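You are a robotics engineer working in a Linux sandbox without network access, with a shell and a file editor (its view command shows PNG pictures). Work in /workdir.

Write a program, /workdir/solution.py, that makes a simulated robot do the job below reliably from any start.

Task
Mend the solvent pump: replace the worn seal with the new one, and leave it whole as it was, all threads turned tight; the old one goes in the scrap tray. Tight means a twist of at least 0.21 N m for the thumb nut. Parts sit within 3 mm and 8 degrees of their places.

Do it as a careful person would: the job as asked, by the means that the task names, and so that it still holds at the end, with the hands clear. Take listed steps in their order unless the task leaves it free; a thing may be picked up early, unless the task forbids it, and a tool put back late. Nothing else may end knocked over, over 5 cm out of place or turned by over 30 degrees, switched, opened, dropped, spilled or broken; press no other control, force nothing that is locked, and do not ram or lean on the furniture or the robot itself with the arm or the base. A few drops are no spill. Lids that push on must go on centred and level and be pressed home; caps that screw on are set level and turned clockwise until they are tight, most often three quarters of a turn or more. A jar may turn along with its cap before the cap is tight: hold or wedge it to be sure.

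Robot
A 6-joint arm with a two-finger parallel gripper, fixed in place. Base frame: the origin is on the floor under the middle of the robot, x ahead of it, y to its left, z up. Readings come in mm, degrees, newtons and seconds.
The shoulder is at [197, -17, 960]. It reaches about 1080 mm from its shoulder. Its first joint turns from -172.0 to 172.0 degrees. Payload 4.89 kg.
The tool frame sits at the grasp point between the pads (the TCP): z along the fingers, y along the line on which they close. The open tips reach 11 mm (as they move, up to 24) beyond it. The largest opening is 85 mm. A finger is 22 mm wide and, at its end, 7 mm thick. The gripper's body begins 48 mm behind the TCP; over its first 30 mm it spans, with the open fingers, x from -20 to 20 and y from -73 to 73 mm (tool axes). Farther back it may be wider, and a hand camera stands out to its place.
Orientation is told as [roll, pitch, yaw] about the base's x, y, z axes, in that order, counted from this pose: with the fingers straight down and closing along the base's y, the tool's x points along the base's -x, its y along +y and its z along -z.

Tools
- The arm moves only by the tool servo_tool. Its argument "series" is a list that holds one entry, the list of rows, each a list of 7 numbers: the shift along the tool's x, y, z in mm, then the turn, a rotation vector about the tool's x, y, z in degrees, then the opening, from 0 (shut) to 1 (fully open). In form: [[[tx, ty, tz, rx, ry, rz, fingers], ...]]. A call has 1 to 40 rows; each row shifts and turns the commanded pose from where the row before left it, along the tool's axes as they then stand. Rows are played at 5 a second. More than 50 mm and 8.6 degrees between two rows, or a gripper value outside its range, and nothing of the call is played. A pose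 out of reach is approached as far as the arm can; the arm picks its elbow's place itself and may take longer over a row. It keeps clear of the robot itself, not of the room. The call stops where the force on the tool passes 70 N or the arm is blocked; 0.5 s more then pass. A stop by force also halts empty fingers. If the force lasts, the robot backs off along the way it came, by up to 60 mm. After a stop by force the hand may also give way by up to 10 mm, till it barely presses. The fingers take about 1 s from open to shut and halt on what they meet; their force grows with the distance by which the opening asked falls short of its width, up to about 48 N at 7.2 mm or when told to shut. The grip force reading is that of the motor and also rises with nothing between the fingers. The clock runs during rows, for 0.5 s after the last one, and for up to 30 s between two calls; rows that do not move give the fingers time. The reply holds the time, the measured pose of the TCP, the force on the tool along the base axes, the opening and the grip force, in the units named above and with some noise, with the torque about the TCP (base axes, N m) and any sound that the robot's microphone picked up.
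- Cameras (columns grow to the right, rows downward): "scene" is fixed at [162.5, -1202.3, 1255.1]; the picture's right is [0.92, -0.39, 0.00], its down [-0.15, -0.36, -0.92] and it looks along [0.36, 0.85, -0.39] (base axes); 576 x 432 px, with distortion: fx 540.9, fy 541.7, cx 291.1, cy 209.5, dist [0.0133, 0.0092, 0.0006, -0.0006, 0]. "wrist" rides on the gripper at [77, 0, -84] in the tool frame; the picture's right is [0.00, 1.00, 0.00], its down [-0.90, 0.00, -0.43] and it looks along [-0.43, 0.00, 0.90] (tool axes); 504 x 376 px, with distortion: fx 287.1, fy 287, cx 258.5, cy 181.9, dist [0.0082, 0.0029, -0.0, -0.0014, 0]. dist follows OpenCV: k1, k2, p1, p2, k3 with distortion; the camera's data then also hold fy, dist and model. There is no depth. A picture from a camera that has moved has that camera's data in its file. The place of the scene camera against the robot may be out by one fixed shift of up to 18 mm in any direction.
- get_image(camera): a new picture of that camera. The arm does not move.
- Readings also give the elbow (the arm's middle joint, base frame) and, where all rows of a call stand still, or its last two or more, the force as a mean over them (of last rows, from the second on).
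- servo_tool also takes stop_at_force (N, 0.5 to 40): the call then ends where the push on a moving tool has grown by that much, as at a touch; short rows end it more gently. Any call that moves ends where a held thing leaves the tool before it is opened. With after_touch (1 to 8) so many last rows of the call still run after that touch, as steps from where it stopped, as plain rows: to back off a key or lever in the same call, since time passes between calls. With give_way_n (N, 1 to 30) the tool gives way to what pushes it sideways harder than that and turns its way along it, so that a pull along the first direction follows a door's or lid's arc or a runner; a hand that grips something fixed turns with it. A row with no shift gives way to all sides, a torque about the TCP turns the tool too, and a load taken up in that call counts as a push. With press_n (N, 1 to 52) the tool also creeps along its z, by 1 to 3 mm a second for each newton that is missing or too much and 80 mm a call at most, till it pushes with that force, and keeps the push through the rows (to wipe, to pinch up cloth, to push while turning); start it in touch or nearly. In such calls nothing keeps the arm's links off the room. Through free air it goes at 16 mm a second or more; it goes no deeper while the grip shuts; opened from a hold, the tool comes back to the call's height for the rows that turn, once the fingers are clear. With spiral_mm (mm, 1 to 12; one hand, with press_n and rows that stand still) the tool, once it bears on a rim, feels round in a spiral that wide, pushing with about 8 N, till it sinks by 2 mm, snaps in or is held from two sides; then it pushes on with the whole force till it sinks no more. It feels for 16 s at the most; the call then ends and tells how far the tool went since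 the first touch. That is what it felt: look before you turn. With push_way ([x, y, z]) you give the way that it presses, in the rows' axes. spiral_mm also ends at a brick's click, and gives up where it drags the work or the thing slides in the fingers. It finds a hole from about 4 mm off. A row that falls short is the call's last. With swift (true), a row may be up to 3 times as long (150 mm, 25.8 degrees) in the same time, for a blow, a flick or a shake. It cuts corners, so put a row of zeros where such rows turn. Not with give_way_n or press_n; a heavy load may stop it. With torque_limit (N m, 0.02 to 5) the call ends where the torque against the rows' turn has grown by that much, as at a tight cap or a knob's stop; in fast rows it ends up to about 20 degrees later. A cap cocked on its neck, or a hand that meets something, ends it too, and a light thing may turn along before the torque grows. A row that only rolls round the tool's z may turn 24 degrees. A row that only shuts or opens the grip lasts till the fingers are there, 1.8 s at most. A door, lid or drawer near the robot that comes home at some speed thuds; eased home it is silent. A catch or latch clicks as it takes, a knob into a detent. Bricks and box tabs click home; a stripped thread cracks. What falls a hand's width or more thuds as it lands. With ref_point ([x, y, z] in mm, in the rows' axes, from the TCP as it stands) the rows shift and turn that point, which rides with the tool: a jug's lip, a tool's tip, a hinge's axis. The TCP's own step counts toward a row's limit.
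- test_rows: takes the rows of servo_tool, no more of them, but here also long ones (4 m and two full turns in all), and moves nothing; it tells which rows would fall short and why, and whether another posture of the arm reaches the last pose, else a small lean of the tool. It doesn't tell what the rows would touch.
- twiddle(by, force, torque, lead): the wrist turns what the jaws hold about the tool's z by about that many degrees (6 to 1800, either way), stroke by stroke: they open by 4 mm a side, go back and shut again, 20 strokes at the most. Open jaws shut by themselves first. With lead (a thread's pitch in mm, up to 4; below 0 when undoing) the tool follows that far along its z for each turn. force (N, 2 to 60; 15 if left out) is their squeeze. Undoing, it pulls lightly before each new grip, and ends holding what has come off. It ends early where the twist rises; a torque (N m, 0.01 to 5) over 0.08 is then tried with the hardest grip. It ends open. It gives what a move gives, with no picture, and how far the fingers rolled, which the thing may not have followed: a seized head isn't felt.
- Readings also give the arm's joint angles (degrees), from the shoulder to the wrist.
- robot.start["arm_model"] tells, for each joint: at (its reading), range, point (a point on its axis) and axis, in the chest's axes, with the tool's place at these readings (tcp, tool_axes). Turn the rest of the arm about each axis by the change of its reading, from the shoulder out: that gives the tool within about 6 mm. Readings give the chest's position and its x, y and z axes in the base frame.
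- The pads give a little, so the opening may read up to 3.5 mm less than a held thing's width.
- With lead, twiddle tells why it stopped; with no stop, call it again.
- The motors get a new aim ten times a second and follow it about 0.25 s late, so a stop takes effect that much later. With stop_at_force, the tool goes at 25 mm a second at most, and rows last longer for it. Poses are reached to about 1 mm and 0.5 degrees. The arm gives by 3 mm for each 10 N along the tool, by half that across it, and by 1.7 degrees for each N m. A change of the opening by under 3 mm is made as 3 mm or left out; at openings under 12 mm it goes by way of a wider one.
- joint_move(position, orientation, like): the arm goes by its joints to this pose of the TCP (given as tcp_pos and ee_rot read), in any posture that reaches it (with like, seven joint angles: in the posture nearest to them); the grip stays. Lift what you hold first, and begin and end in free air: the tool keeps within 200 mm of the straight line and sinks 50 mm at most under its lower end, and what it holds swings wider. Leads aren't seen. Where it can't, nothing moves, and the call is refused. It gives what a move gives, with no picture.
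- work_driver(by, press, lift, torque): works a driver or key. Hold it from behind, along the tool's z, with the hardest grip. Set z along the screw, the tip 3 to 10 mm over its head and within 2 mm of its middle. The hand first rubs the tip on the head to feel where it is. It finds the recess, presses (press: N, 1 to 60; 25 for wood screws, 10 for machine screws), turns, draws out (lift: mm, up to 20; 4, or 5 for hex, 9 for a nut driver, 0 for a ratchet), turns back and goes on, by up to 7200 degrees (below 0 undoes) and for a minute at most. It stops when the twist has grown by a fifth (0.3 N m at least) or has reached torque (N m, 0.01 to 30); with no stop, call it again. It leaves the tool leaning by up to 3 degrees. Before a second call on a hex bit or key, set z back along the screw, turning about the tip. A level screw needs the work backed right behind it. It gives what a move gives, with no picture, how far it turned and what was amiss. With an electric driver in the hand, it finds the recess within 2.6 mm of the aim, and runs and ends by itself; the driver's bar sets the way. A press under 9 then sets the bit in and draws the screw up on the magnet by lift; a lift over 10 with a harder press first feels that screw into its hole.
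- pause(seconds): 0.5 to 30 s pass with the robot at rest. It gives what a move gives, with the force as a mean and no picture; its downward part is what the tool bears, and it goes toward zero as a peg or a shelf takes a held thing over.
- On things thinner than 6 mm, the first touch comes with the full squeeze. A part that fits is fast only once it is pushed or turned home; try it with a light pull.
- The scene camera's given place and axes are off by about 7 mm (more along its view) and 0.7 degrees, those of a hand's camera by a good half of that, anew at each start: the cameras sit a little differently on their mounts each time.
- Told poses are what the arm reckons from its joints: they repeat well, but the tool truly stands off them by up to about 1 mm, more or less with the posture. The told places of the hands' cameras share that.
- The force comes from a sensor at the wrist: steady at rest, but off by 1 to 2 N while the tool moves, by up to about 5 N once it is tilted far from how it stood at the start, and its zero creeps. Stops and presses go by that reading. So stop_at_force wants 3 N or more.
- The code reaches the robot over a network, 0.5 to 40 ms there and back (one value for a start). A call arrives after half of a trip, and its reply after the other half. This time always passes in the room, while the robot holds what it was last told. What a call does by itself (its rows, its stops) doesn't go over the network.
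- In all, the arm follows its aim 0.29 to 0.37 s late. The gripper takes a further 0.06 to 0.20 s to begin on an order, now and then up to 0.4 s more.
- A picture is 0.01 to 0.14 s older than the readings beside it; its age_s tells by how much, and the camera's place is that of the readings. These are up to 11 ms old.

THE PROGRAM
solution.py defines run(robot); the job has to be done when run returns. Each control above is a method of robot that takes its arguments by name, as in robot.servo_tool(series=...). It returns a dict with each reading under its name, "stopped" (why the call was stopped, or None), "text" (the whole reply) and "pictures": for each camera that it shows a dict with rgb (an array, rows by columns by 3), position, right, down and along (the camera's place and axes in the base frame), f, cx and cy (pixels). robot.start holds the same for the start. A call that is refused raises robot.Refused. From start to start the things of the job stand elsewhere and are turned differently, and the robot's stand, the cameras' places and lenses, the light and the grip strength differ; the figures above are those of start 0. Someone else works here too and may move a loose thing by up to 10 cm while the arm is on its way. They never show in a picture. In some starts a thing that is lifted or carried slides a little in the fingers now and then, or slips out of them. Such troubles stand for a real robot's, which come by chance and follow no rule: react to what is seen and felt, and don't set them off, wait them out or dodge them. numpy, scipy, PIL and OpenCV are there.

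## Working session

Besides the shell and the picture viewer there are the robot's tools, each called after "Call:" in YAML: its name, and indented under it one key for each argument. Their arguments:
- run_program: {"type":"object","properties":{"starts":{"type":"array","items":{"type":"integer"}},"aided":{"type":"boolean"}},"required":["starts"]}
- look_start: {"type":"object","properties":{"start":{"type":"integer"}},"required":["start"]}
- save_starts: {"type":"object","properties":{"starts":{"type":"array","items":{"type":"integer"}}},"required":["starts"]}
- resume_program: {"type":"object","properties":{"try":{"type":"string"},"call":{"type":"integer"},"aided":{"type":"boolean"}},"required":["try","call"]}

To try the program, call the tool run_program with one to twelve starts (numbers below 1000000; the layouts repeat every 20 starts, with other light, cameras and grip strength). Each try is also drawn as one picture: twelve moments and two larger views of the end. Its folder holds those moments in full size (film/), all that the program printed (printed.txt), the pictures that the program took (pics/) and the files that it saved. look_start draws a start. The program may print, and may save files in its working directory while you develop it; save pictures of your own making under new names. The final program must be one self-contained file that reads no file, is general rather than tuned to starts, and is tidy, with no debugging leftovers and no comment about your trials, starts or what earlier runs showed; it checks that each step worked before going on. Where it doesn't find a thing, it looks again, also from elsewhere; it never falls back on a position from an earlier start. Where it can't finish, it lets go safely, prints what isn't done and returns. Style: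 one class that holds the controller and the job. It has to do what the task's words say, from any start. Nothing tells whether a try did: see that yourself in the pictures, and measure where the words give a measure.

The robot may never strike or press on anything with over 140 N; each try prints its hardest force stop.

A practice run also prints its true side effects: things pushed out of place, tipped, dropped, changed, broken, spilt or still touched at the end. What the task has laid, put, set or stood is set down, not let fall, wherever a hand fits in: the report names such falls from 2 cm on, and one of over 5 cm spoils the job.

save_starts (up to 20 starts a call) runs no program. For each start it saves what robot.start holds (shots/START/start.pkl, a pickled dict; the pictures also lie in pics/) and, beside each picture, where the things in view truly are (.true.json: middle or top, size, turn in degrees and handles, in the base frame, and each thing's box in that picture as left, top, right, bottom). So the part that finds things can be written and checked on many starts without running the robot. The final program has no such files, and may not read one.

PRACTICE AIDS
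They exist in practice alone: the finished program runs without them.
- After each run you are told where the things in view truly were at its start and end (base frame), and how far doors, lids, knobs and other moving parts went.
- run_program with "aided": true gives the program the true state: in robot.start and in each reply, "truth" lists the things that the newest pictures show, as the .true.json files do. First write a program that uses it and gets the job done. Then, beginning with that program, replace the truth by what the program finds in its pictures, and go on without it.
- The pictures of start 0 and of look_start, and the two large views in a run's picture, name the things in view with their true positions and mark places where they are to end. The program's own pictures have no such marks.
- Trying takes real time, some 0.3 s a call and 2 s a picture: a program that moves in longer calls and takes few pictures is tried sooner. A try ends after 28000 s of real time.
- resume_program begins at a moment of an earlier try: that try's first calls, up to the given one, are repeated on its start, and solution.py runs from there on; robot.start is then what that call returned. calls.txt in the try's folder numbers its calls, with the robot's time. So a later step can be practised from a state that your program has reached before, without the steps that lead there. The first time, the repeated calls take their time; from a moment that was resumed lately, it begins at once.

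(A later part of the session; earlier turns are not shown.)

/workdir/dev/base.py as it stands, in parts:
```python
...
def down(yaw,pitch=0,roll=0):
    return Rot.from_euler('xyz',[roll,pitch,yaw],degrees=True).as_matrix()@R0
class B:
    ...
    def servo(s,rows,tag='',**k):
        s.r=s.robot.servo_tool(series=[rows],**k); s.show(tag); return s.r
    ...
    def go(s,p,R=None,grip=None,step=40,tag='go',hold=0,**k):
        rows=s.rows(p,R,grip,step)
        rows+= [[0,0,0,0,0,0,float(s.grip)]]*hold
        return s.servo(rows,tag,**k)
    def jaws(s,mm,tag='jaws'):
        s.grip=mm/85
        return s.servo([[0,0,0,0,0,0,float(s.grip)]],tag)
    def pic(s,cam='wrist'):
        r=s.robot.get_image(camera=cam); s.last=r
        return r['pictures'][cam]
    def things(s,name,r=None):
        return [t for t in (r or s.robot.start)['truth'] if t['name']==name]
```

View /tmp/m.png

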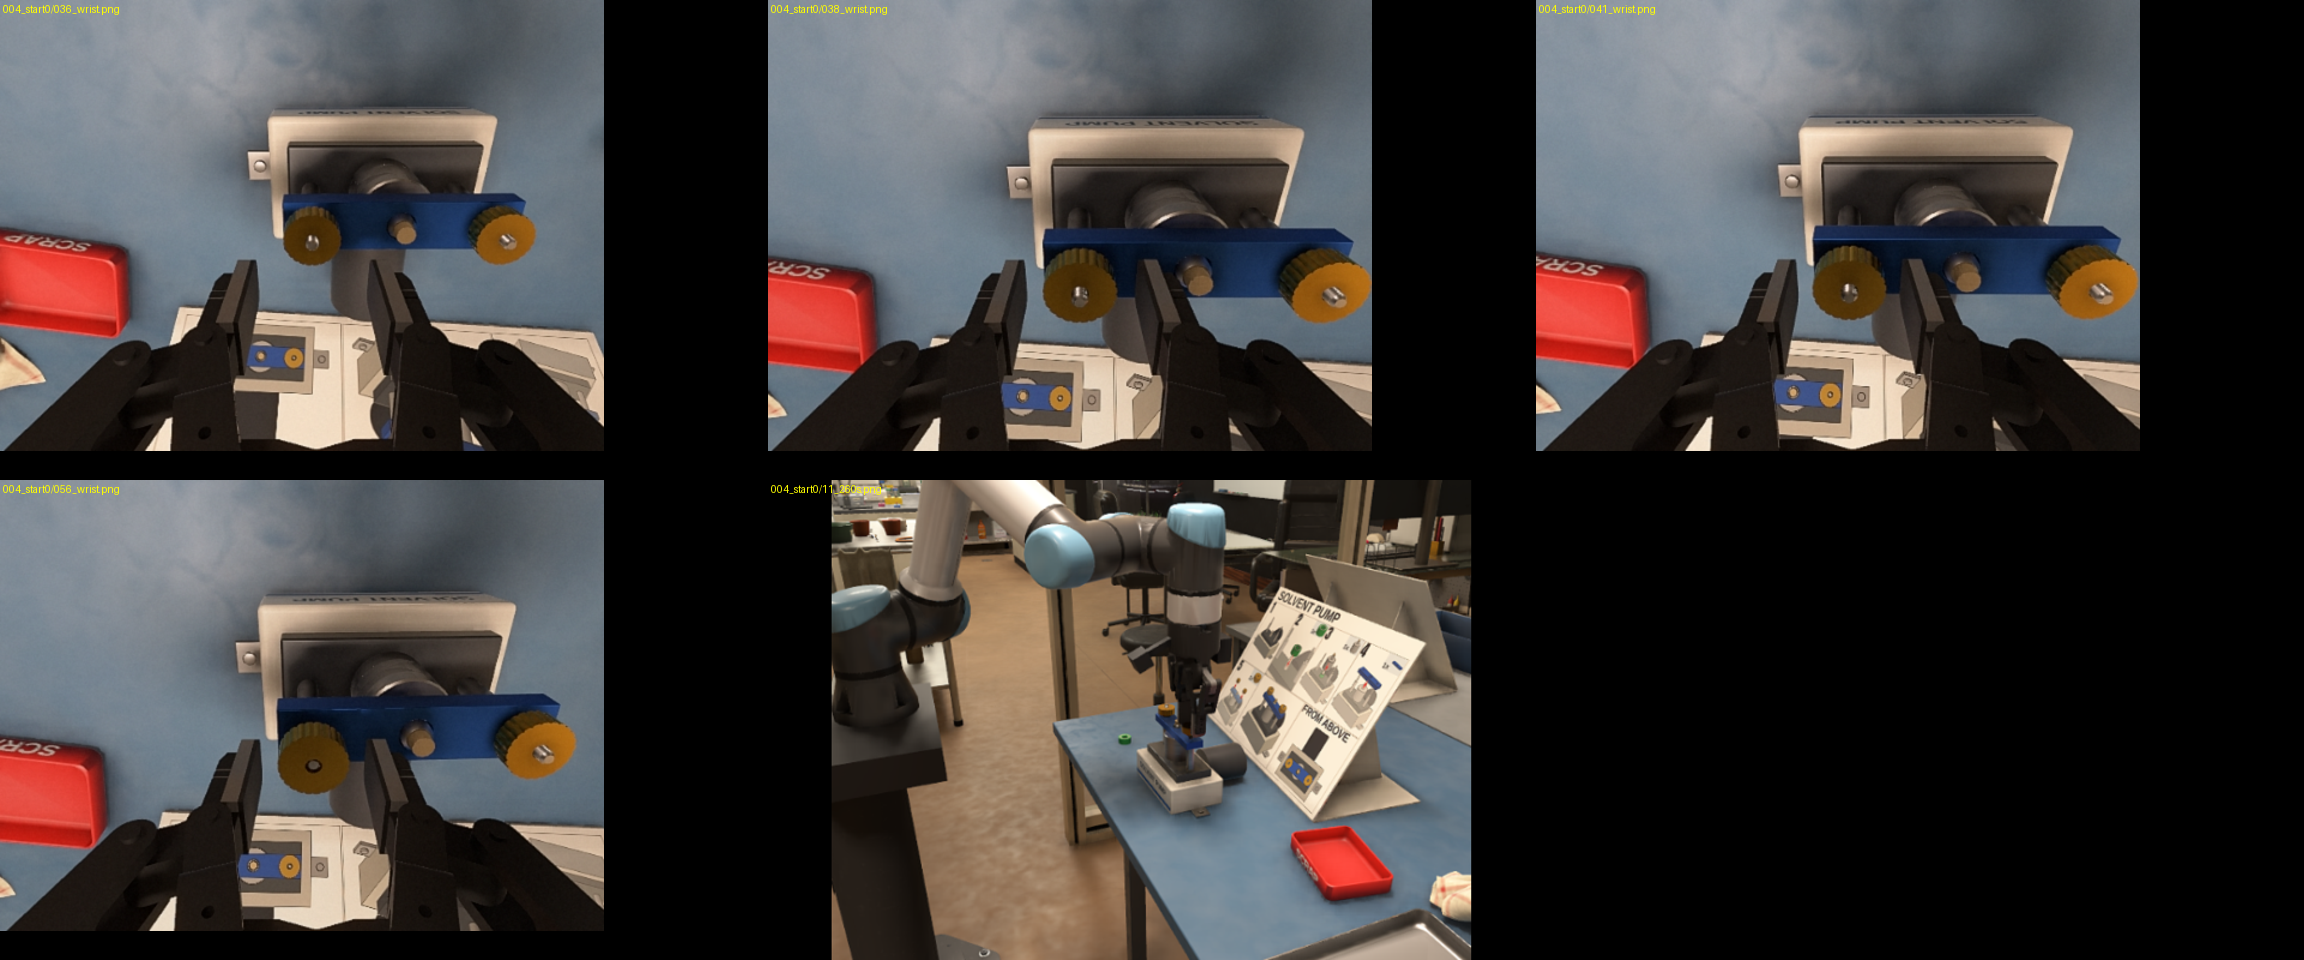

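```bash
cd /workdir; cat > dev/e3.py <<'E'
import time
def run(robot):
    b=B(robot)
    b.go([515,-447,960],down(0),grip=38/85)
    for k in range(3): b.servo([[0,0,0,0,0,0,b.grip]]*2,'still')
    for k in range(6): b.servo([[0.3,0,0,0,0,0,b.grip]],'x+0.3')
    for k in range(6): b.servo([[-0.3,0,0,0,0,0,b.grip]],'x-0.3')
    for k in range(4): b.servo([[0,0.3,0,0,0,0,b.grip]],'y+0.3')
    for k in range(3): b.servo([[0,0,0,0,0,20,b.grip]]*4,'rz+80')
    for k in range(4): b.servo([[0,0,0,0,0,-20,b.grip]]*4,'rz-80'); print(b.r["joints allow a turn about the tool's z of"],b.r['joint angles'])
    b.servo([[0,0,0,0,0,20,b.grip]]*4,'rz+80')
    N=np.array([515,-447,878.5])
    b.go(N+[0,0,20],down(0),hold=2)
    b.go(N,down(0),hold=2)
    b.go(N,down(0),hold=2)
    b.servo([[0,0,0,0,0,22.5,b.grip]]*8,'back')
    for i in range(24):
        t=time.time()
        b.jaws(22,'close')
        b.servo([[0,0,-1/16,0,0,-22.5,b.grip]]*12,'turn')
        b.servo([[0,0,-2,0,0,0,b.grip]]+[[0,0,0,0,0,0,b.grip]]*2,'pull')
        if abs(b.r['force'][2])<1.5: break
        b.servo([[0,0,2,0,0,0,b.grip]],'relax')
        b.jaws(38,'open')
        b.servo([[0,0,0,0,0,22.5,b.grip]]*12,'back')
        print('real',time.time()-t)
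    b.pic(); print(b.things('thumb nut',b.last))
E
cat dev/base.py dev/e3.py > solution.py
```

```text
(no output)
```

Call:
run_program:
  starts: [0]
  aided: true

```text
start 0: the program ran to its end; ended at 120 s after 78 calls; force stops 0; side effects: pm nut1 is still touched; picture: runs/005_start0/film.png
truly, at the start (base frame, mm): new seal middle [492.0, -202.0, 746.0], turned -154.0 degrees; pump head middle [515.0, -400.0, 831.0], turned -90.0 degrees; clamp bar middle [515.0, -400.0, 846.0], turned -90.0 degrees; thumb nut middle [515.0, -353.0, 860.0], turned -90.0 degrees; thumb nut middle [515.0, -447.0, 860.0], turned -90.0 degrees; scrap top [624.0, -678.0, 744.0], turned -101.0 degrees
truly, at the end (base frame, mm): new seal middle [492.0, -202.0, 746.0], turned -154.0 degrees; pump head middle [515.0, -400.0, 831.0], turned -90.0 degrees; clamp bar middle [515.0, -400.0, 846.0], turned -90.0 degrees; thumb nut middle [515.0, -353.0, 860.0], turned -90.0 degrees; thumb nut middle [515.0, -447.0, 868.0], turned -88.0 degrees; scrap top [624.0, -678.0, 744.0], turned -101.0 degrees; pump leaflet middle [771.0, -374.0, 873.0], turned -95.0 degrees; scrap tray middle [624.0, -678.0, 752.0], turned -101.0 degrees
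9.9] F [-0.1, -0.3, -0.4] T [0.05, -0.03, 0.01] gap 37.8 gf 0.0 stop None pics []
real 17.101022243499756
close t 93.9 p [515.1, -447.1, 884.7] rot [-0.3, 0.1, 179.9] F [-0.4, -0.3, 2.1] T [0.07, -0.04, 0.0] gap 28.1 gf 28.6 stop None pics []
turn t 96.9 p [514.9, -447.5, 885.5] rot [0.1, -0.2, 90.3] F [-0.8, -3.0, -0.1] T [-0.11, 0.01, -0.05] gap 28.1 gf 28.2 stop None pics []
pull t 98.1 p [515.0, -447.5, 885.5] rot [0.1, -0.3, 90.3] F [-0.7, -4.0, -4.3] T [-0.09, -0.02, -0.05] gap 28.1 gf 27.8 stop None pics []
relax t 98.9 p [515.0, -447.5, 885.5] rot [0.1, -0.3, 90.3] F [-1.0, -3.0, 0.1] T [-0.06, 0.04, -0.04] gap 28.1 gf 28.0 stop None pics []
open t 99.9 p [515.3, -446.5, 885.3] rot [0.1, -0.3, 90.3] F [0.0, 0.0, -0.2] T [0.0, 0.01, 0.0] gap 37.8 gf 0.1 stop None pics []
back t 102.9 p [515.2, -446.7, 885.4] rot [0.1, 0.1, 179.8] F [0.2, 0.0, -0.5] T [0.0, 0.02, -0.01] gap 37.8 gf 0.1 stop None pics []
real 16.462976932525635
close t 104.7 p [515.2, -447.2, 885.6] rot [-0.1, 0.2, 179.8] F [0.2, -0.1, -0.6] T [-0.12, 0.05, -0.03] gap 28.1 gf 28.2 stop None pics []
turn t 107.7 p [515.0, -447.6, 886.4] rot [0.0, -0.2, 90.2] F [-1.1, -2.9, -0.4] T [-0.16, -0.01, -0.03] gap 28.1 gf 28.0 stop None pics []
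pull t 108.9 p [515.1, -447.5, 886.4] rot [0.1, -0.1, 90.3] F [-0.7, -3.9, -4.8] T [-0.05, -0.05, -0.02] gap 28.1 gf 28.1 stop None pics []
relax t 109.7 p [515.1, -447.5, 886.4] rot [0.1, -0.1, 90.3] F [-1.0, -2.9, -0.4] T [-0.06, 0.0, -0.03] gap 28.1 gf 28.3 stop None pics []
open t 111.0 p [515.2, -446.7, 886.4] rot [0.1, -0.1, 90.3] F [-0.8, 0.1, 0.1] T [-0.01, -0.12, 0.0] gap 37.8 gf 0.1 stop None pics []
back t 114.0 p [515.1, -447.0, 886.4] rot [-0.2, 0.1, -180.0] F [0.0, -0.2, 0.2] T [0.02, 0.01, -0.01] gap 37.8 gf 0.1 stop None pics []
real 15.448547840118408
close t 115.8 p [514.9, -446.9, 886.6] rot [-0.2, 0.1, 180.0] F [-0.3, -0.1, 0.5] T [-0.03, -0.05, -0.01] gap 28.1 gf 28.6 stop None pics []
turn t 118.8 p [515.0, -446.8, 888.1] rot [0.2, -0.1, 90.1] F [-0.3, -1.6, -0.2] T [-0.01, 0.07, -0.02] gap 28.1 gf 28.1 stop None pics []
pull t 120.0 p [514.9, -447.2, 889.9] rot [0.2, -0.3, 89.9] F [0.4, 0.1, -1.0] T [-0.02, 0.08, -0.03] gap 28.1 gf 28.2 stop None pics []
[{'name': 'thumb nut', 'centre': [515.0, -353.0, 860.0], 'size': [28.0, 28.0, 15.0], 'yaw': -90.0, 'tilt': 0, 'foot_top_z': [852.0, 867.0]}, {'name': 'thumb nut', 'centre': [515.0, -447.0, 868.0], 'size': [28.0, 28.0, 15.0], 'yaw': -88.0, 'tilt': 0, 'foot_top_z': [861.0, 876.0]}]
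```

```bash
cd /workdir; cat runs/005_start0/printed.txt | sed 's/ stop None pics \[\]//' | cut -c1-170 | head -64
```

```text
go t 3.0 p [515.3, -446.7, 960.1] rot [0.0, 0.0, 0.0] F [-0.2, -0.1, 0.4] T [0.01, -0.03, 0.0] gap 38.2 gf 0.0
still t 4.0 p [515.2, -446.8, 960.1] rot [0.0, 0.0, 0.0] F [0.0, -0.3, 0.2] T [0.03, -0.02, 0.0] gap 38.2 gf 0.1
still t 5.0 p [515.2, -446.8, 960.2] rot [0.0, 0.0, 0.0] F [-0.3, -0.1, 0.1] T [0.01, -0.05, 0.0] gap 38.2 gf 0.0
still t 6.0 p [515.2, -446.8, 960.1] rot [0.0, 0.0, 0.0] F [-0.7, -0.4, 0.3] T [0.05, -0.1, 0.0] gap 38.2 gf 0.1
x+0.3 t 6.8 p [515.2, -446.8, 960.2] rot [0.0, 0.0, 0.0] F [-0.4, -0.4, 0.5] T [0.04, -0.06, 0.0] gap 38.2 gf 0.1
x+0.3 t 7.6 p [515.1, -446.7, 960.1] rot [0.0, 0.0, 0.0] F [-0.7, 0.0, 0.3] T [0.0, -0.11, 0.0] gap 38.2 gf 0.2
x+0.3 t 8.4 p [514.2, -446.4, 960.2] rot [0.0, 0.0, 0.0] F [-0.3, 0.2, 0.3] T [-0.04, -0.05, 0.0] gap 38.2 gf 0.0
x+0.3 t 9.2 p [514.2, -446.4, 960.1] rot [0.0, 0.0, 0.0] F [-0.4, -0.1, 0.1] T [0.01, -0.07, 0.0] gap 38.2 gf 0.1
x+0.3 t 10.0 p [514.2, -446.4, 960.2] rot [0.0, 0.0, 0.0] F [-0.2, 0.0, 0.3] T [-0.01, -0.03, 0.0] gap 38.2 gf 0.0
x+0.3 t 10.8 p [512.8, -447.0, 960.1] rot [0.0, -0.1, 0.0] F [-0.1, -0.1, 0.1] T [0.01, -0.03, -0.01] gap 38.2 gf 0.1
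x-0.3 t 11.6 p [512.9, -447.0, 960.1] rot [0.0, 0.0, 0.0] F [-0.3, -0.3, -0.1] T [0.04, -0.05, -0.01] gap 38.2 gf 0.1
x-0.3 t 12.4 p [513.9, -446.5, 960.4] rot [0.0, 0.0, 0.0] F [-0.3, -0.6, -0.5] T [0.08, -0.04, -0.01] gap 37.8 gf 0.0
x-0.3 t 13.2 p [513.9, -446.5, 960.4] rot [0.0, 0.0, 0.0] F [-0.1, -0.3, -0.9] T [0.03, -0.02, -0.01] gap 37.8 gf 0.0
x-0.3 t 14.0 p [513.9, -446.5, 960.4] rot [0.0, 0.0, 0.0] F [0.1, -0.3, -0.7] T [0.03, 0.01, -0.01] gap 37.8 gf 0.0
x-0.3 t 14.8 p [515.1, -446.9, 960.4] rot [0.0, 0.0, 0.0] F [0.1, -0.1, -0.8] T [0.01, 0.01, 0.0] gap 38.2 gf 0.1
x-0.3 t 15.6 p [515.0, -446.9, 960.4] rot [0.0, 0.0, 0.0] F [0.0, -0.4, -0.8] T [0.05, -0.01, -0.01] gap 38.2 gf 0.0
y+0.3 t 16.4 p [515.0, -446.9, 960.4] rot [0.0, 0.0, 0.0] F [0.1, -0.1, -0.6] T [0.01, 0.01, 0.0] gap 38.2 gf 0.1
y+0.3 t 17.2 p [515.3, -445.9, 960.2] rot [0.0, 0.0, 0.0] F [0.3, 0.6, -0.7] T [-0.09, 0.03, 0.0] gap 37.8 gf 0.0
y+0.3 t 18.0 p [515.3, -445.9, 960.2] rot [0.0, 0.0, 0.0] F [0.3, 0.3, -0.9] T [-0.05, 0.03, 0.0] gap 37.8 gf 0.1
y+0.3 t 18.8 p [515.3, -445.9, 960.2] rot [0.0, 0.0, 0.0] F [0.0, 0.3, -0.9] T [-0.04, -0.01, -0.01] gap 37.8 gf 0.2
rz+80 t 20.4 p [514.8, -445.7, 960.1] rot [-0.1, -0.1, -79.9] F [-0.5, 0.0, 0.2] T [0.02, -0.08, -0.01] gap 38.2 gf 0.0
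rz+80 t 21.8 p [514.8, -445.9, 960.3] rot [-0.2, -0.1, -160.1] F [0.0, -0.4, 0.0] T [0.07, 0.0, -0.01] gap 38.2 gf 0.1
rz+80 t 23.2 p [514.8, -446.1, 960.3] rot [-0.2, -0.2, 127.8] F [0.1, 0.6, 0.3] T [-0.07, 0.02, -0.01] gap 37.8 gf 0.0
rz-80 t 24.6 p [513.9, -446.2, 960.9] rot [-0.1, 0.1, -151.9] F [-0.3, 0.1, 0.3] T [-0.01, -0.04, -0.01] gap 38.2 gf 0.0
[80.0, -270.0] [-56.7, 22.3, 0.0, 90.3, 112.4, 89.9, 95.2]
rz-80 t 26.1 p [513.8, -446.3, 960.9] rot [-0.1, 0.1, -72.0] F [-0.3, -0.2, -0.4] T [0.04, -0.04, -0.01] gap 38.2 gf 0.1
[160.0, -190.0] [-56.7, 22.3, 0.0, 90.3, 112.5, 90.0, 15.3]
rz-80 t 27.5 p [514.0, -446.0, 961.1] rot [0.0, 0.1, 8.2] F [-0.2, 0.1, 0.0] T [-0.01, -0.03, -0.01] gap 38.2 gf 0.1
[240.0, -110.0] [-56.6, 22.2, 0.0, 90.3, 112.5, 90.0, -64.9]
rz-80 t 28.9 p [514.0, -446.2, 960.7] rot [0.1, 0.0, 88.0] F [-0.6, 0.4, -0.1] T [-0.06, -0.07, -0.01] gap 38.2 gf 0.1
[320.0, -30.0] [-56.6, 22.3, 0.0, 90.3, 112.5, 90.1, -144.6]
rz+80 t 30.3 p [514.0, -446.2, 960.8] rot [0.0, 0.0, 7.9] F [0.5, -0.3, 0.0] T [0.04, 0.07, -0.02] gap 38.2 gf 0.1
go t 31.7 p [515.1, -446.8, 898.1] rot [0.1, -0.2, 0.0] F [-0.2, 0.2, 0.3] T [-0.02, -0.03, 0.0] gap 38.2 gf 0.1
go t 32.9 p [515.1, -447.1, 878.8] rot [-0.2, 0.1, 0.0] F [-0.5, -0.3, 0.0] T [0.04, -0.07, -0.01] gap 37.8 gf 0.0
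go t 34.1 p [515.2, -446.8, 877.8] rot [0.3, -0.1, 0.0] F [-0.4, 0.2, 0.2] T [-0.03, -0.05, 0.0] gap 37.8 gf 0.1
back t 36.3 p [515.2, -447.0, 878.0] rot [0.0, 0.1, 180.0] F [0.1, 0.2, -0.2] T [-0.02, 0.02, 0.0] gap 38.2 gf 0.0
close t 38.1 p [515.2, -446.9, 878.1] rot [0.0, 0.1, 180.0] F [0.1, 0.2, -0.2] T [0.0, 0.02, 0.01] gap 28.1 gf 28.1
turn t 41.1 p [515.0, -447.7, 878.8] rot [0.2, -0.2, 90.1] F [-0.8, -3.6, -0.2] T [0.01, -0.01, -0.04] gap 28.1 gf 28.0
pull t 42.3 p [515.0, -447.7, 878.8] rot [0.2, -0.1, 90.2] F [-0.9, -3.5, -1.9] T [-0.06, -0.05, 0.0] gap 28.1 gf 28.3
relax t 43.1 p [515.0, -447.7, 878.8] rot [0.2, -0.1, 90.2] F [-1.0, -3.0, 0.1] T [-0.03, -0.02, -0.01] gap 28.1 gf 28.1
open t 44.1 p [515.0, -447.0, 879.5] rot [0.2, -0.1, 90.3] F [0.0, -0.1, 0.2] T [0.03, -0.01, -0.01] gap 37.4 gf 0.0
back t 47.1 p [515.0, -447.0, 879.5] rot [-0.2, 0.0, 179.9] F [-0.2, 0.1, -0.1] T [-0.01, -0.05, 0.01] gap 37.4 gf 0.1
real 17.761449813842773
close t 48.9 p [515.1, -447.2, 879.6] rot [-0.2, 0.0, 179.8] F [-0.2, 0.2, -0.7] T [-0.01, -0.03, 0.01] gap 28.1 gf 28.3
turn t 51.9 p [514.8, -447.6, 880.8] rot [0.1, 0.0, 90.0] F [-0.7, -3.2, -0.4] T [-0.03, 0.05, -0.03] gap 28.1 gf 28.3
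pull t 53.1 p [514.8, -447.5, 880.8] rot [0.1, 0.0, 90.1] F [-0.5, -3.6, -4.7] T [-0.1, -0.02, -0.02] gap 28.1 gf 28.3
relax t 53.9 p [514.8, -447.5, 880.8] rot [0.1, 0.0, 90.1] F [-1.0, -2.9, -0.1] T [-0.04, 0.02, -0.03] gap 28.1 gf 27.3
open t 55.1 p [515.2, -446.5, 880.6] rot [0.0, 0.0, 90.1] F [0.3, 0.2, -0.5] T [-0.02, 0.04, 0.01] gap 37.8 gf 0.0
back t 58.1 p [515.1, -447.0, 880.6] rot [-0.1, 0.2, 179.7] F [0.1, -0.5, 0.0] T [0.09, 0.01, 0.0] gap 37.8 gf 0.0
real 18.646422147750854
close t 59.9 p [515.1, -447.0, 880.7] rot [-0.1, 0.2, -179.8] F [0.0, -0.7, -0.2] T [0.11, 0.0, 0.0] gap 28.1 gf 28.6
turn t 62.9 p [514.9, -447.7, 881.4] rot [0.1, -0.2, 90.3] F [-0.7, -3.5, -2.6] T [-0.17, 0.03, -0.04] gap 28.1 gf 28.2
pull t 64.1 p [515.0, -447.7, 881.4] rot [0.1, -0.3, 90.3] F [-0.2, -3.6, -4.4] T [-0.17, 0.04, -0.03] gap 28.1 gf 28.4
relax t 64.9 p [515.0, -447.7, 881.4] rot [0.1, -0.3, 90.3] F [-0.4, -3.0, -2.2] T [-0.17, 0.07, -0.03] gap 28.1 gf 28.8
open t 66.9 p [515.0, -447.7, 881.4] rot [0.1, -0.3, 90.4] F [0.3, 0.1, 0.2] T [-0.01, 0.03, -0.01] gap 37.8 gf 0.0
back t 69.9 p [515.2, -447.1, 882.0] rot [-0.3, 0.0, 180.0] F [0.1, -0.2, -0.1] T [0.04, 0.02, 0.01] gap 37.8 gf 0.2
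real 18.349701642990112
close t 71.9 p [515.2, -447.2, 882.1] rot [-0.3, 0.0, -180.0] F [0.3, -0.3, -0.2] T [0.04, 0.06, 0.0] gap 28.1 gf 27.8
turn t 74.9 p [514.9, -447.5, 882.6] rot [0.2, -0.2, 90.0] F [0.6, -0.2, 0.1] T [-0.03, 0.05, -0.02] gap 28.1 gf 27.2
pull t 76.1 p [514.9, -447.5, 882.7] rot [0.2, -0.1, 89.9] F [-0.2, -3.4, -4.4] T [-0.08, -0.01, 0.0] gap 28.1 gf 27.9
relax t 76.9 p [514.9, -447.5, 882.6] rot [0.1, -0.1, 89.9] F [-0.2, -0.1, -0.2] T [-0.03, -0.01, 0.0] gap 28.1 gf 28.1
open t 78.1 p [514.9, -447.5, 882.7] rot [0.1, -0.1, 89.9] F [0.0, 0.3, -0.4] T [-0.03, 0.0, -0.01] gap 37.8 gf 0.1
back t 81.1 p [514.9, -446.9, 882.6] rot [-0.2, 0.3, 179.8] F [-0.1, -0.3, -0.4] T [0.05, -0.02, -0.01] gap 37.8 gf 0.0
real 17.616482496261597
```

```bash
cd /workdir; cat > dev/base.py <<'E'
import numpy as np, cv2, time
from scipy.spatial.transform import Rotation as Rot
R0=np.diag([-1.,1.,-1.])
def rot_of(r): return Rot.from_euler('xyz',r['ee_rot'],degrees=True).as_matrix()@R0
def down(yaw,pitch=0,roll=0):
    return Rot.from_euler('xyz',[roll,pitch,yaw],degrees=True).as_matrix()@R0
class B:
    def __init__(s,robot,gap=None):
        s.robot=robot; s.r=robot.start
        if 'tcp_pos' not in s.r: s.r=robot.pause(seconds=0.5)
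        s.grip=min(1,(gap or s.r['finger_gap'])/85); s.sync()
    def sync(s): s.cp,s.cR=s.p,s.R
    @property
    def p(s): return np.array(s.r['tcp_pos'],float)
    @property
    def R(s): return rot_of(s.r)
    def rows(s,p,R=None,grip=None,step=40,astep=8,n=None):
        R=s.cR if R is None else R
        if grip is not None: s.grip=grip/85
        p0,Ra=s.cp,s.cR
        rv=Rot.from_matrix(Ra.T@R).as_rotvec()
        d=np.array(p,float)-p0
        if n is None: n=int(max(1,np.ceil(np.linalg.norm(d)/step),np.ceil(np.degrees(np.linalg.norm(rv))/astep)))
        out=[]
        for i in range(n):
            Ri=Ra@Rot.from_rotvec(rv*i/n).as_matrix()
            out.append([*map(float,Ri.T@d/n),*map(float,np.degrees(rv)/n),float(s.grip)])
        return out
    def servo(s,rows,tag='',**k):
        s.r=s.robot.servo_tool(series=[rows],**k)
        for r in rows:
            s.cp=s.cp+s.cR@np.array(r[:3]); s.cR=s.cR@Rot.from_rotvec(r[3:6],degrees=True).as_matrix()
        s.grip=rows[-1][6]
        s.show(tag)
        if s.r['stopped'] or 'press_n' in k: s.sync()
        return s.r
    def show(s,tag=''):
        r=s.r
        extra={k:v for k,v in r.items() if k not in ('stopped','text','time_s','tcp_pos','ee_rot','force','wrist_torque','finger_gap','grasp_force','joint angles','elbow',"joints allow a turn about the tool's z of",'chest position','chest axes','truth','pictures')}
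        print(tag,'t',r['time_s'],'p',r['tcp_pos'],'e',np.round(s.p-s.cp,1),'rot',r['ee_rot'],'F',r['force'],'T',r.get('wrist_torque'),'gap',r['finger_gap'],'gf',r['grasp_force'],r['stopped'] or '',extra or '')
    def still(s,n=1): return [[0,0,0,0,0,0,float(s.grip)]]*n
    def go(s,p,R=None,grip=None,step=40,tag='go',hold=0,**k):
        rows=s.rows(p,R,grip,step)
        return s.servo(rows+s.still(hold),tag,**k)
    def dz(s,dz,**k): return s.go(s.cp+[0,0,dz],**k)
    def jaws(s,mm,tag='jaws'):
        s.grip=mm/85
        return s.servo(s.still(),tag)
    def roll(s,deg,dz=0,step=23.5):
        n=int(np.ceil(abs(deg)/step)); return [[0,0,dz/n,0,0,deg/n,float(s.grip)]]*n
    def pic(s,cam='wrist',tag=''):
        r=s.robot.get_image(camera=cam); s.last=r
        if tag: print('PIC',tag,[(t['name'],t.get('centre'),t.get('yaw'),t.get('tilt')) for t in r.get('truth',[]) if t['name'] in('thumb nut','clamp bar','pump head','new seal','worn seal')])
        return r['pictures'][cam]
    def things(s,name,r=None):
        return [t for t in (r or s.robot.start)['truth'] if t['name']==name]
    @property
    def j6(s): return s.r['joint angles'][6]
E
cat > dev/e4.py <<'E'
def unscrew(b,xy):
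    b.go([*xy,900],down(0),grip=38)
    b.go([*xy,878.3],down(0),hold=1)
    b.servo(b.roll(168-b.j6),'back')
    S=336
    for i in range(7):
        b.grip=22/85
        rows=b.still()+b.roll(-S,-S/360)
        if i<6:
            b.grip=38/85; rows+=b.still()+b.roll(S)
        if i==0:
            b.servo(rows[:1],'close')
            for k in range(4): b.servo([[0,0,0,0,0,-3,22/85]],'break')
            b.servo([[0,0,0,0,0,12,22/85]],'re')
        b.servo(rows,'stroke')
    b.dz(3,hold=2,tag='pull')
    b.dz(25,step=10,tag='lift')
    b.servo(b.roll(b.r['ee_rot'][2]),'unroll')
    b.go(b.cp,down(0))
def place(b,xy,z,gap,R=None):
    b.go([*xy,b.cp[2]],R)
    b.go([*xy,z+6],hold=1); b.pic(tag='held')
    b.dz(-10,step=2,stop_at_force=4,tag='touch')
    b.jaws(gap); b.dz(50); b.pic(tag='placed')
def run(robot):
    b=B(robot)
    b.go([515,-447,960],down(0),grip=38)
    unscrew(b,[515,-447]); b.pic(tag='nut off')
    place(b,[440,-540],766,40); b.go([440,-540,920])
    unscrew(b,[515,-353]); b.pic(tag='nut off')
    place(b,[440,-600],766,40); b.go([440,-600,920])
    b.go([515,-400,900],down(-90),grip=42); b.pic(tag='bar')
    b.go([515,-400,865.5],hold=1); b.pic(tag='bar')
    b.jaws(20); b.dz(3,tag='pull',hold=2); b.dz(42,step=10); b.pic(tag='bar off')
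    place(b,[520,-570],765.5,42,down(-90)); b.go([520,-570,930])
    b.go([515,-400,900],down(-90),grip=60); b.pic(tag='head')
    b.go([515,-400,840],hold=1); b.pic(tag='head')
    b.jaws(36); b.dz(3,tag='pull',hold=2); b.dz(10,step=5,hold=2); b.dz(70,step=10); b.pic(tag='head off')
    b.go([440,-290,923],down(0))
    place(b,[440,-290],780,60); b.go([440,-290,930])
    b.go([515,-400,900],down(0),grip=40); b.pic(tag='seal')
    b.go([470,-400,860],down(0,-30)); b.pic(tag='seal')
    b.go([515,-400,920],down(0))
    b.go([515,-400,900],down(-90)); b.pic(tag='seal'); print(b.last['truth'])
    b.go([515,-400,850],down(-90)); b.pic(tag='seal')
E
cat dev/base.py dev/e4.py > solution.py
```

```text
(no output)
```

Call:
run_program:
  starts: [0]
  aided: true

```text
start 0: the program ran to its end; ended at 198 s after 102 calls; force stops 0; side effects: none; picture: runs/006_start0/film.png
truly, at the start (base frame, mm): new seal middle [492.0, -202.0, 746.0], turned -154.0 degrees; pump head middle [515.0, -400.0, 831.0], turned -90.0 degrees; clamp bar middle [515.0, -400.0, 846.0], turned -90.0 degrees; thumb nut middle [515.0, -353.0, 860.0], turned -90.0 degrees; thumb nut middle [515.0, -447.0, 860.0], turned -90.0 degrees; scrap top [624.0, -678.0, 744.0], turned -101.0 degrees
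truly, at the end (base frame, mm): new seal middle [492.0, -202.0, 746.0], turned -154.0 degrees; pump head middle [440.0, -290.0, 771.0], turned -3.0 degrees; clamp bar middle [520.0, -571.0, 746.0], turned -90.0 degrees; thumb nut middle [440.0, -601.0, 747.0], turned -47.0 degrees; thumb nut middle [440.0, -539.0, 747.0], turned -44.0 degrees; worn seal middle [515.0, -400.0, 806.0], turned -90.0 degrees; scrap top [624.0, -678.0, 744.0], turned -101.0 degrees; pump leaflet middle [771.0, -374.0, 873.0], turned -95.0 degrees; scrap tray middle [624.0, -678.0, 752.0], turned -101.0 degrees
6.0], -154.0, 0), ('pump head', [440.0, -290.0, 771.0], -3.0, 0), ('clamp bar', [520.0, -571.0, 746.0], -90.0, 0), ('thumb nut', [440.0, -601.0, 747.0], -47.0, 0), ('thumb nut', [440.0, -539.0, 747.0], -44.0, 0), ('worn seal', [515.0, -400.0, 806.0], -90.0, 0)]
go t 193.6 p [514.3, -399.4, 920.7] e [-0.7  0.6  0.7] rot [-0.2, 0.0, -0.3] F [-0.1, -0.1, -0.4] T [-0.01, -0.02, 0.0] gap 40.6 gf 0.2  
go t 196.6 p [514.7, -400.6, 899.6] e [-0.3 -0.6 -0.4] rot [-0.3, 0.2, -90.2] F [-0.6, 0.2, 0.1] T [-0.03, -0.08, 0.01] gap 40.6 gf 0.0  
PIC seal [('new seal', [492.0, -202.0, 746.0], -154.0, 0), ('pump head', [440.0, -290.0, 771.0], -3.0, 0), ('clamp bar', [520.0, -571.0, 746.0], -90.0, 0), ('thumb nut', [440.0, -601.0, 747.0], -47.0, 0), ('thumb nut', [440.0, -539.0, 747.0], -44.0, 0), ('worn seal', [515.0, -400.0, 806.0], -90.0, 0)]
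[{'name': 'new seal', 'centre': [492.0, -202.0, 746.0], 'size': [24.0, 23.0, 12.0], 'yaw': -154.0, 'tilt': 0, 'foot_top_z': [740.0, 752.0]}, {'name': 'pump head', 'centre': [440.0, -290.0, 771.0], 'size': [44.0, 44.0, 62.0], 'yaw': -3.0, 'tilt': 0, 'foot_top_z': [740.0, 802.0]}, {'name': 'clamp bar', 'centre': [520.0, -571.0, 746.0], 'size': [124.0, 28.0, 12.0], 'yaw': -90.0, 'tilt': 0, 'foot_top_z': [740.0, 752.0]}, {'name': 'thumb nut', 'centre': [440.0, -601.0, 747.0], 'size': [28.0, 28.0, 15.0], 'yaw': -47.0, 'tilt': 0, 'foot_top_z': [740.0, 755.0]}, {'name': 'thumb nut', 'centre': [440.0, -539.0, 747.0], 'size': [28.0, 28.0, 15.0], 'yaw': -44.0, 'tilt': 0, 'foot_top_z': [740.0, 755.0]}, {'name': 'worn seal', 'centre': [515.0, -400.0, 806.0], 'size': [24.0, 23.0, 12.0], 'yaw': -90.0, 'tilt': 0, 'foot_top_z': [800.0, 812.0]}, {'name': 'scrap', 'top': [624.0, -678.0, 744.0], 'size': [114.0, 84.0], 'yaw': -101.0}, {'name': 'pump leaflet', 'centre': [771.0, -374.0, 873.0], 'size': [420.0, 193.0, 265.0], 'yaw': -95.0, 'tilt': 0, 'foot_top_z': [740.0, 1005.0]}, {'name': 'scrap tray', 'centre': [624.0, -678.0, 752.0], 'size': [120.0, 90.0, 25.0], 'yaw': -101.0, 'tilt': 0, 'foot_top_z': [740.0, 765.0]}]
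go t 197.6 p [514.1, -399.2, 850.0] e [-0.9  0.8 -0. ] rot [-0.3, 0.2, -90.1] F [-0.4, 0.5, 0.1] T [-0.07, -0.04, 0.0] gap 40.6 gf 0.0  
PIC seal [('new seal', [492.0, -202.0, 746.0], -154.0, 0), ('pump head', [440.0, -290.0, 771.0], -3.0, 0), ('clamp bar', [520.0, -571.0, 746.0], -90.0, 0), ('thumb nut', [440.0, -601.0, 747.0], -47.0, 0), ('thumb nut', [440.0, -539.0, 747.0], -44.0, 0), ('worn seal', [515.0, -400.0, 806.0], -90.0, 0)]
```

```bash
cd /workdir; cat runs/006_start0/printed.txt | grep -v '^go' | cut -c1-190 | head -90
```

```text
back t 7.6 p [514.6, -446.6, 878.7] e [-0.4  0.4  0.4] rot [0.0, 0.0, 135.2] F [-0.3, -0.2, 0.1] T [0.02, -0.05, -0.02] gap 38.2 gf 0.0  
close t 9.4 p [514.5, -446.8, 878.8] e [-0.5  0.2  0.5] rot [0.0, 0.0, 135.2] F [-0.1, -0.5, 0.0] T [0.07, -0.02, -0.01] gap 26.9 gf 27.6  {'mean force': [-0.29, -0.53, 0.1]}
break t 10.2 p [514.5, -446.8, 878.8] e [-0.5  0.2  0.5] rot [0.0, 0.0, 138.5] F [0.1, 0.2, 0.1] T [-0.01, 0.04, -0.05] gap 26.9 gf 27.6  
break t 11.0 p [514.4, -446.8, 878.8] e [-0.6  0.2  0.5] rot [0.0, 0.0, 141.2] F [0.0, -0.4, -0.2] T [0.06, 0.0, -0.06] gap 26.9 gf 27.3  
break t 11.8 p [514.4, -446.8, 878.8] e [-0.6  0.2  0.5] rot [0.0, 0.0, 144.5] F [-0.6, 0.1, -0.3] T [-0.03, -0.08, -0.06] gap 26.9 gf 27.8  
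break t 12.6 p [514.4, -446.8, 878.8] e [-0.6  0.2  0.5] rot [0.0, 0.0, 147.2] F [0.6, -0.5, -0.3] T [0.09, 0.09, -0.03] gap 26.9 gf 27.8  
re t 13.5 p [514.5, -446.8, 878.8] e [-0.5  0.2  0.5] rot [0.1, 0.0, 135.5] F [-0.5, -0.3, -0.4] T [0.03, -0.01, 0.09] gap 26.9 gf 27.5  
stroke t 20.7 p [514.8, -446.6, 880.1] e [-0.2  0.4  0.9] rot [0.0, -0.1, 135.3] F [-0.4, 0.1, 0.0] T [-0.02, -0.07, -0.01] gap 38.2 gf 0.1  
stroke t 28.3 p [515.0, -446.8, 881.8] e [0.  0.2 1.6] rot [-0.1, -0.2, 135.2] F [0.0, 0.0, -0.5] T [0.02, -0.01, 0.0] gap 38.2 gf 0.0  
stroke t 35.9 p [514.9, -446.8, 883.3] e [-0.1  0.2  2.2] rot [-0.2, -0.2, 135.1] F [-0.1, 0.6, 0.0] T [-0.08, -0.01, 0.01] gap 37.4 gf 0.0  
stroke t 43.9 p [514.8, -447.0, 884.4] e [-0.2  0.   2.4] rot [0.2, 0.1, 135.2] F [0.0, 0.1, 0.2] T [0.0, 0.0, -0.02] gap 37.4 gf 0.1  
stroke t 51.5 p [514.7, -446.9, 886.3] e [-0.3  0.1  3.3] rot [0.0, 0.0, 135.1] F [-0.6, 0.0, -0.1] T [-0.01, -0.07, 0.01] gap 38.2 gf 0.1  
stroke t 59.5 p [514.8, -446.8, 887.6] e [-0.2  0.2  3.7] rot [0.0, -0.2, 135.1] F [-0.3, -0.3, -0.3] T [0.05, -0.05, 0.0] gap 38.2 gf 0.1  
stroke t 63.8 p [515.0, -446.7, 889.0] e [0.  0.3 4.2] rot [0.2, 0.0, 111.4] F [-0.3, -0.2, -0.5] T [0.03, -0.01, 0.02] gap 27.3 gf 27.8  
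pull t 65.0 p [515.2, -446.7, 891.6] e [0.2 0.3 3.8] rot [0.2, 0.0, 111.4] F [-0.4, 0.2, -0.2] T [-0.02, -0.07, 0.01] gap 27.3 gf 27.4  {'mean force': [-0.49, 0.19, -0.51]}
lift t 66.2 p [515.2, -446.5, 917.0] e [0.2 0.5 4.2] rot [0.2, 0.0, 111.4] F [-0.1, 0.1, -0.6] T [-0.01, 0.0, 0.0] gap 27.3 gf 27.7  
unroll t 67.8 p [515.2, -446.6, 917.3] e [0.2 0.4 4.5] rot [0.1, 0.0, 0.2] F [0.1, 0.1, -1.0] T [-0.01, 0.0, 0.0] gap 27.3 gf 27.4  
PIC nut off [('new seal', [492.0, -202.0, 746.0], -154.0, 0), ('pump head', [515.0, -400.0, 831.0], -90.0, 0), ('clamp bar', [515.0, -400.0, 846.0], -90.0, 0), ('thumb nut', [515.0, -353.0, 
PIC held [('new seal', [492.0, -202.0, 746.0], -154.0, 0), ('pump head', [515.0, -400.0, 831.0], -90.0, 0), ('clamp bar', [515.0, -400.0, 846.0], -90.0, 0), ('thumb nut', [515.0, -353.0, 860
touch t 73.3 p [439.7, -539.3, 770.4] e [-0.3  0.7  8.4] rot [0.1, 0.0, 0.3] F [-0.1, 0.0, -0.5] T [-0.03, -0.01, 0.0] gap 27.3 gf 27.3 stopped in row 5: the force on the tool changed by as 
jaws t 74.5 p [439.7, -539.2, 770.4] e [0.  0.1 0. ] rot [0.1, 0.0, 0.3] F [-0.1, -0.3, -0.2] T [0.04, -0.02, 0.01] gap 40.6 gf 0.0  {'mean force': [-0.15, -0.15, -0.24]}
PIC placed [('new seal', [492.0, -202.0, 746.0], -154.0, 0), ('pump head', [515.0, -400.0, 831.0], -90.0, 0), ('clamp bar', [515.0, -400.0, 846.0], -90.0, 0), ('thumb nut', [515.0, -353.0, 8
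back t 82.2 p [516.1, -354.1, 877.7] e [ 1.1 -1.1 -0.6] rot [0.1, 0.1, 140.3] F [0.2, -0.3, -0.7] T [0.04, 0.02, 0.0] gap 37.1 gf 0.1  
close t 84.0 p [516.0, -354.2, 877.8] e [ 1.  -1.2 -0.5] rot [0.1, 0.1, 140.8] F [-0.3, -0.4, -0.3] T [0.04, -0.03, -0.01] gap 27.7 gf 27.6  {'mean force': [-0.25, -0.33, -0.52]}
break t 84.8 p [516.0, -354.1, 877.8] e [ 1.  -1.1 -0.5] rot [0.1, 0.1, 143.6] F [0.3, 0.1, -0.3] T [0.02, 0.02, -0.04] gap 27.7 gf 27.6  
break t 85.6 p [516.0, -354.1, 877.8] e [ 1.  -1.1 -0.5] rot [0.1, 0.1, 146.5] F [0.4, 0.1, 0.1] T [0.01, 0.05, -0.05] gap 27.7 gf 27.4  
break t 86.4 p [516.1, -354.0, 877.8] e [ 1.1 -1.  -0.5] rot [0.1, 0.1, 149.5] F [0.3, 0.2, -0.4] T [0.03, 0.0, -0.03] gap 27.7 gf 27.1  
break t 87.2 p [516.1, -354.0, 877.8] e [ 1.1 -1.  -0.5] rot [0.1, 0.1, 152.6] F [0.0, 0.3, -0.2] T [0.01, -0.02, -0.05] gap 27.7 gf 27.7  
re t 88.0 p [515.8, -353.9, 877.5] e [ 0.8 -0.9 -0.8] rot [0.1, 0.1, 140.9] F [-0.5, -1.4, -0.1] T [0.1, 0.02, 0.04] gap 27.3 gf 26.3  
stroke t 95.2 p [516.0, -353.7, 879.2] e [ 1.  -0.7 -0. ] rot [0.0, -0.1, 140.6] F [-0.4, -0.3, -0.5] T [0.06, -0.06, 0.0] gap 38.2 gf 0.0  
stroke t 103.0 p [516.4, -353.6, 880.9] e [ 1.4 -0.6  0.7] rot [0.1, -0.1, 140.5] F [0.2, -0.1, -0.2] T [0.02, 0.02, -0.02] gap 37.4 gf 0.1  
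stroke t 111.0 p [516.3, -354.4, 882.0] e [ 1.3 -1.4  0.9] rot [-0.1, -0.2, 140.5] F [0.2, -0.2, -0.1] T [0.04, 0.03, 0.0] gap 38.2 gf 0.1  
stroke t 118.6 p [516.8, -354.3, 883.8] e [ 1.8 -1.3  1.8] rot [0.1, 0.3, 140.6] F [0.2, -0.1, -0.1] T [0.01, 0.01, -0.01] gap 38.2 gf 0.1  
stroke t 126.4 p [516.1, -353.7, 885.2] e [ 1.1 -0.7  2.2] rot [0.0, -0.2, 140.6] F [0.0, 0.1, 0.0] T [0.0, 0.01, -0.01] gap 38.2 gf 0.0  
stroke t 134.0 p [516.5, -353.9, 886.6] e [ 1.5 -0.9  2.7] rot [0.2, -0.1, 140.7] F [-0.1, -0.2, -0.3] T [0.03, 0.0, -0.01] gap 38.2 gf 0.2  
stroke t 138.2 p [515.5, -353.3, 888.0] e [ 0.5 -0.3  3.2] rot [0.2, -0.2, 116.8] F [-3.5, 0.6, -0.2] T [0.08, 0.04, -0.01] gap 27.3 gf 25.7  
pull t 139.4 p [515.7, -353.4, 890.4] e [ 0.7 -0.4  2.6] rot [0.1, -0.2, 116.8] F [-3.0, 0.8, -2.2] T [0.0, 0.01, -0.01] gap 27.3 gf 26.4  {'mean force': [-2.78, 1.0, -1.85]}
lift t 140.6 p [516.6, -353.7, 916.3] e [ 1.6 -0.7  3.5] rot [0.0, 0.0, 116.8] F [0.0, -0.6, -0.8] T [0.09, 0.0, 0.01] gap 27.3 gf 25.7  
unroll t 142.2 p [516.6, -353.9, 915.5] e [ 1.6 -0.9  2.7] rot [-0.1, 0.0, 0.1] F [0.0, 0.1, -1.4] T [-0.01, 0.0, -0.02] gap 27.3 gf 25.1  
PIC nut off [('new seal', [492.0, -202.0, 746.0], -154.0, 0), ('pump head', [515.0, -400.0, 831.0], -90.0, 0), ('clamp bar', [515.0, -400.0, 846.0], -90.0, 0), ('thumb nut', [517.0, -354.0, 
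PIC held [('new seal', [492.0, -202.0, 746.0], -154.0, 0), ('pump head', [515.0, -400.0, 831.0], -90.0, 0), ('clamp bar', [515.0, -400.0, 846.0], -90.0, 0), ('thumb nut', [440.0, -600.0, 754
touch t 148.4 p [439.8, -601.0, 769.1] e [-0.2 -1.   7.1] rot [-0.1, 0.0, -0.4] F [-0.5, -0.2, 0.3] T [0.06, -0.1, 0.0] gap 27.3 gf 26.0 stopped in row 5: the force on the tool changed by as
jaws t 149.4 p [439.8, -601.0, 769.1] e [0. 0. 0.] rot [-0.1, 0.0, -0.4] F [-0.4, -0.3, 0.3] T [0.06, -0.07, 0.0] gap 40.6 gf 0.1  {'mean force': [-0.43, -0.3, 0.34]}
PIC placed [('new seal', [492.0, -202.0, 746.0], -154.0, 0), ('pump head', [515.0, -400.0, 831.0], -90.0, 0), ('clamp bar', [515.0, -400.0, 846.0], -90.0, 0), ('thumb nut', [440.0, -601.0, 7
PIC bar [('new seal', [492.0, -202.0, 746.0], -154.0, 0), ('pump head', [515.0, -400.0, 831.0], -90.0, 0), ('clamp bar', [515.0, -400.0, 846.0], -90.0, 0), ('thumb nut', [440.0, -601.0, 747.
PIC bar [('new seal', [492.0, -202.0, 746.0], -154.0, 0), ('pump head', [515.0, -400.0, 831.0], -90.0, 0), ('clamp bar', [515.0, -400.0, 846.0], -90.0, 0), ('thumb nut', [440.0, -601.0, 747.
jaws t 157.6 p [515.2, -399.3, 865.9] e [0.2 0.7 0.4] rot [0.0, 0.0, -90.1] F [-0.1, -0.1, 0.2] T [0.0, 0.0, -0.01] gap 28.1 gf 47.5  {'mean force': [-0.21, -0.08, 0.12]}
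pull t 158.8 p [515.3, -399.0, 868.2] e [ 0.3  1.  -0.3] rot [0.0, 0.0, -90.1] F [-0.7, -0.2, -1.0] T [0.02, -0.1, 0.0] gap 28.1 gf 47.2  {'mean force': [-0.48, -0.22, -1.32]}
PIC bar off [('new seal', [492.0, -202.0, 746.0], -154.0, 0), ('pump head', [515.0, -400.0, 831.0], -90.0, 0), ('clamp bar', [515.0, -400.0, 891.0], -90.0, 0), ('thumb nut', [440.0, -601.0, 
PIC held [('new seal', [492.0, -202.0, 746.0], -154.0, 0), ('pump head', [515.0, -400.0, 831.0], -90.0, 0), ('clamp bar', [520.0, -570.0, 752.0], -90.0, 0), ('thumb nut', [440.0, -601.0, 747
touch t 165.4 p [520.0, -569.7, 765.7] e [0.  0.3 4.2] rot [0.0, 0.0, -90.1] F [0.1, 0.1, -0.1] T [-0.01, 0.02, -0.01] gap 28.1 gf 47.1 stopped in row 5: the force on the tool changed by as 
jaws t 167.0 p [519.9, -569.8, 765.7] e [-0.1 -0.1  0. ] rot [0.0, 0.0, -90.1] F [0.0, -0.3, 0.2] T [0.03, 0.0, -0.01] gap 42.5 gf 0.1  {'mean force': [-0.25, -0.1, 0.29]}
PIC placed [('new seal', [492.0, -202.0, 746.0], -154.0, 0), ('pump head', [515.0, -400.0, 831.0], -90.0, 0), ('clamp bar', [520.0, -571.0, 746.0], -90.0, 0), ('thumb nut', [440.0, -601.0, 7
PIC head [('new seal', [492.0, -202.0, 746.0], -154.0, 0), ('pump head', [515.0, -400.0, 831.0], -90.0, 0), ('clamp bar', [520.0, -571.0, 746.0], -90.0, 0), ('thumb nut', [440.0, -601.0, 747
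PIC head [('new seal', [492.0, -202.0, 746.0], -154.0, 0), ('pump head', [515.0, -400.0, 831.0], -90.0, 0), ('clamp bar', [520.0, -571.0, 746.0], -90.0, 0), ('thumb nut', [440.0, -601.0, 747
jaws t 174.3 p [514.8, -399.5, 839.7] e [-0.2  0.5 -0.3] rot [0.0, 0.0, -89.6] F [0.6, -0.1, 0.0] T [0.03, -0.01, -0.02] gap 44.1 gf 47.3  {'mean force': [0.22, -0.1, 0.01]}
pull t 175.5 p [514.9, -399.6, 841.2] e [-0.1  0.4 -1.8] rot [0.0, 0.0, -89.6] F [0.1, -0.1, -4.2] T [0.01, 0.03, -0.01] gap 44.1 gf 46.7  {'mean force': [-0.21, 0.17, -4.23]}
PIC head off [('new seal', [492.0, -202.0, 746.0], -154.0, 0), ('pump head', [515.0, -400.0, 915.0], -90.0, 0), ('clamp bar', [520.0, -571.0, 746.0], -90.0, 0), ('thumb nut', [440.0, -601.0,
PIC held [('new seal', [492.0, -202.0, 746.0], -154.0, 0), ('pump head', [440.0, -289.0, 776.0], -3.0, 0), ('clamp bar', [520.0, -571.0, 746.0], -90.0, 0), ('thumb nut', [440.0, -601.0, 747.
touch t 185.9 p [439.8, -290.0, 781.2] e [-0.2  0.   5.2] rot [0.1, -0.1, 0.3] F [0.1, 0.1, -2.8] T [-0.06, 0.02, 0.0] gap 44.1 gf 46.6 stopped in row 5: the force on the tool changed by as 
jaws t 187.1 p [439.8, -290.0, 781.2] e [0. 0. 0.] rot [0.1, -0.1, 0.3] F [-0.1, 0.2, 0.2] T [-0.03, -0.02, 0.0] gap 60.5 gf 0.0  {'mean force': [-0.18, 0.16, -0.44]}
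PIC placed [('new seal', [492.0, -202.0, 746.0], -154.0, 0), ('pump head', [440.0, -290.0, 771.0], -3.0, 0), ('clamp bar', [520.0, -571.0, 746.0], -90.0, 0), ('thumb nut', [440.0, -601.0, 74
PIC seal [('new seal', [492.0, -202.0, 746.0], -154.0, 0), ('pump head', [440.0, -290.0, 771.0], -3.0, 0), ('clamp bar', [520.0, -571.0, 746.0], -90.0, 0), ('thumb nut', [440.0, -601.0, 747.
PIC seal [('new seal', [492.0, -202.0, 746.0], -154.0, 0), ('pump head', [440.0, -290.0, 771.0], -3.0, 0), ('clamp bar', [520.0, -571.0, 746.0], -90.0, 0), ('thumb nut', [440.0, -601.0, 747.
PIC seal [('new seal', [492.0, -202.0, 746.0], -154.0, 0), ('pump head', [440.0, -290.0, 771.0], -3.0, 0), ('clamp bar', [520.0, -571.0, 746.0], -90.0, 0), ('thumb nut', [440.0, -601.0, 747.
[{'name': 'new seal', 'centre': [492.0, -202.0, 746.0], 'size': [24.0, 23.0, 12.0], 'yaw': -154.0, 'tilt': 0, 'foot_top_z': [740.0, 752.0]}, {'name': 'pump head', 'centre': [440.0, -290.0, 7
PIC seal [('new seal', [492.0, -202.0, 746.0], -154.0, 0), ('pump head', [440.0, -290.0, 771.0], -3.0, 0), ('clamp bar', [520.0, -571.0, 746.0], -90.0, 0), ('thumb nut', [440.0, -601.0, 747.
```

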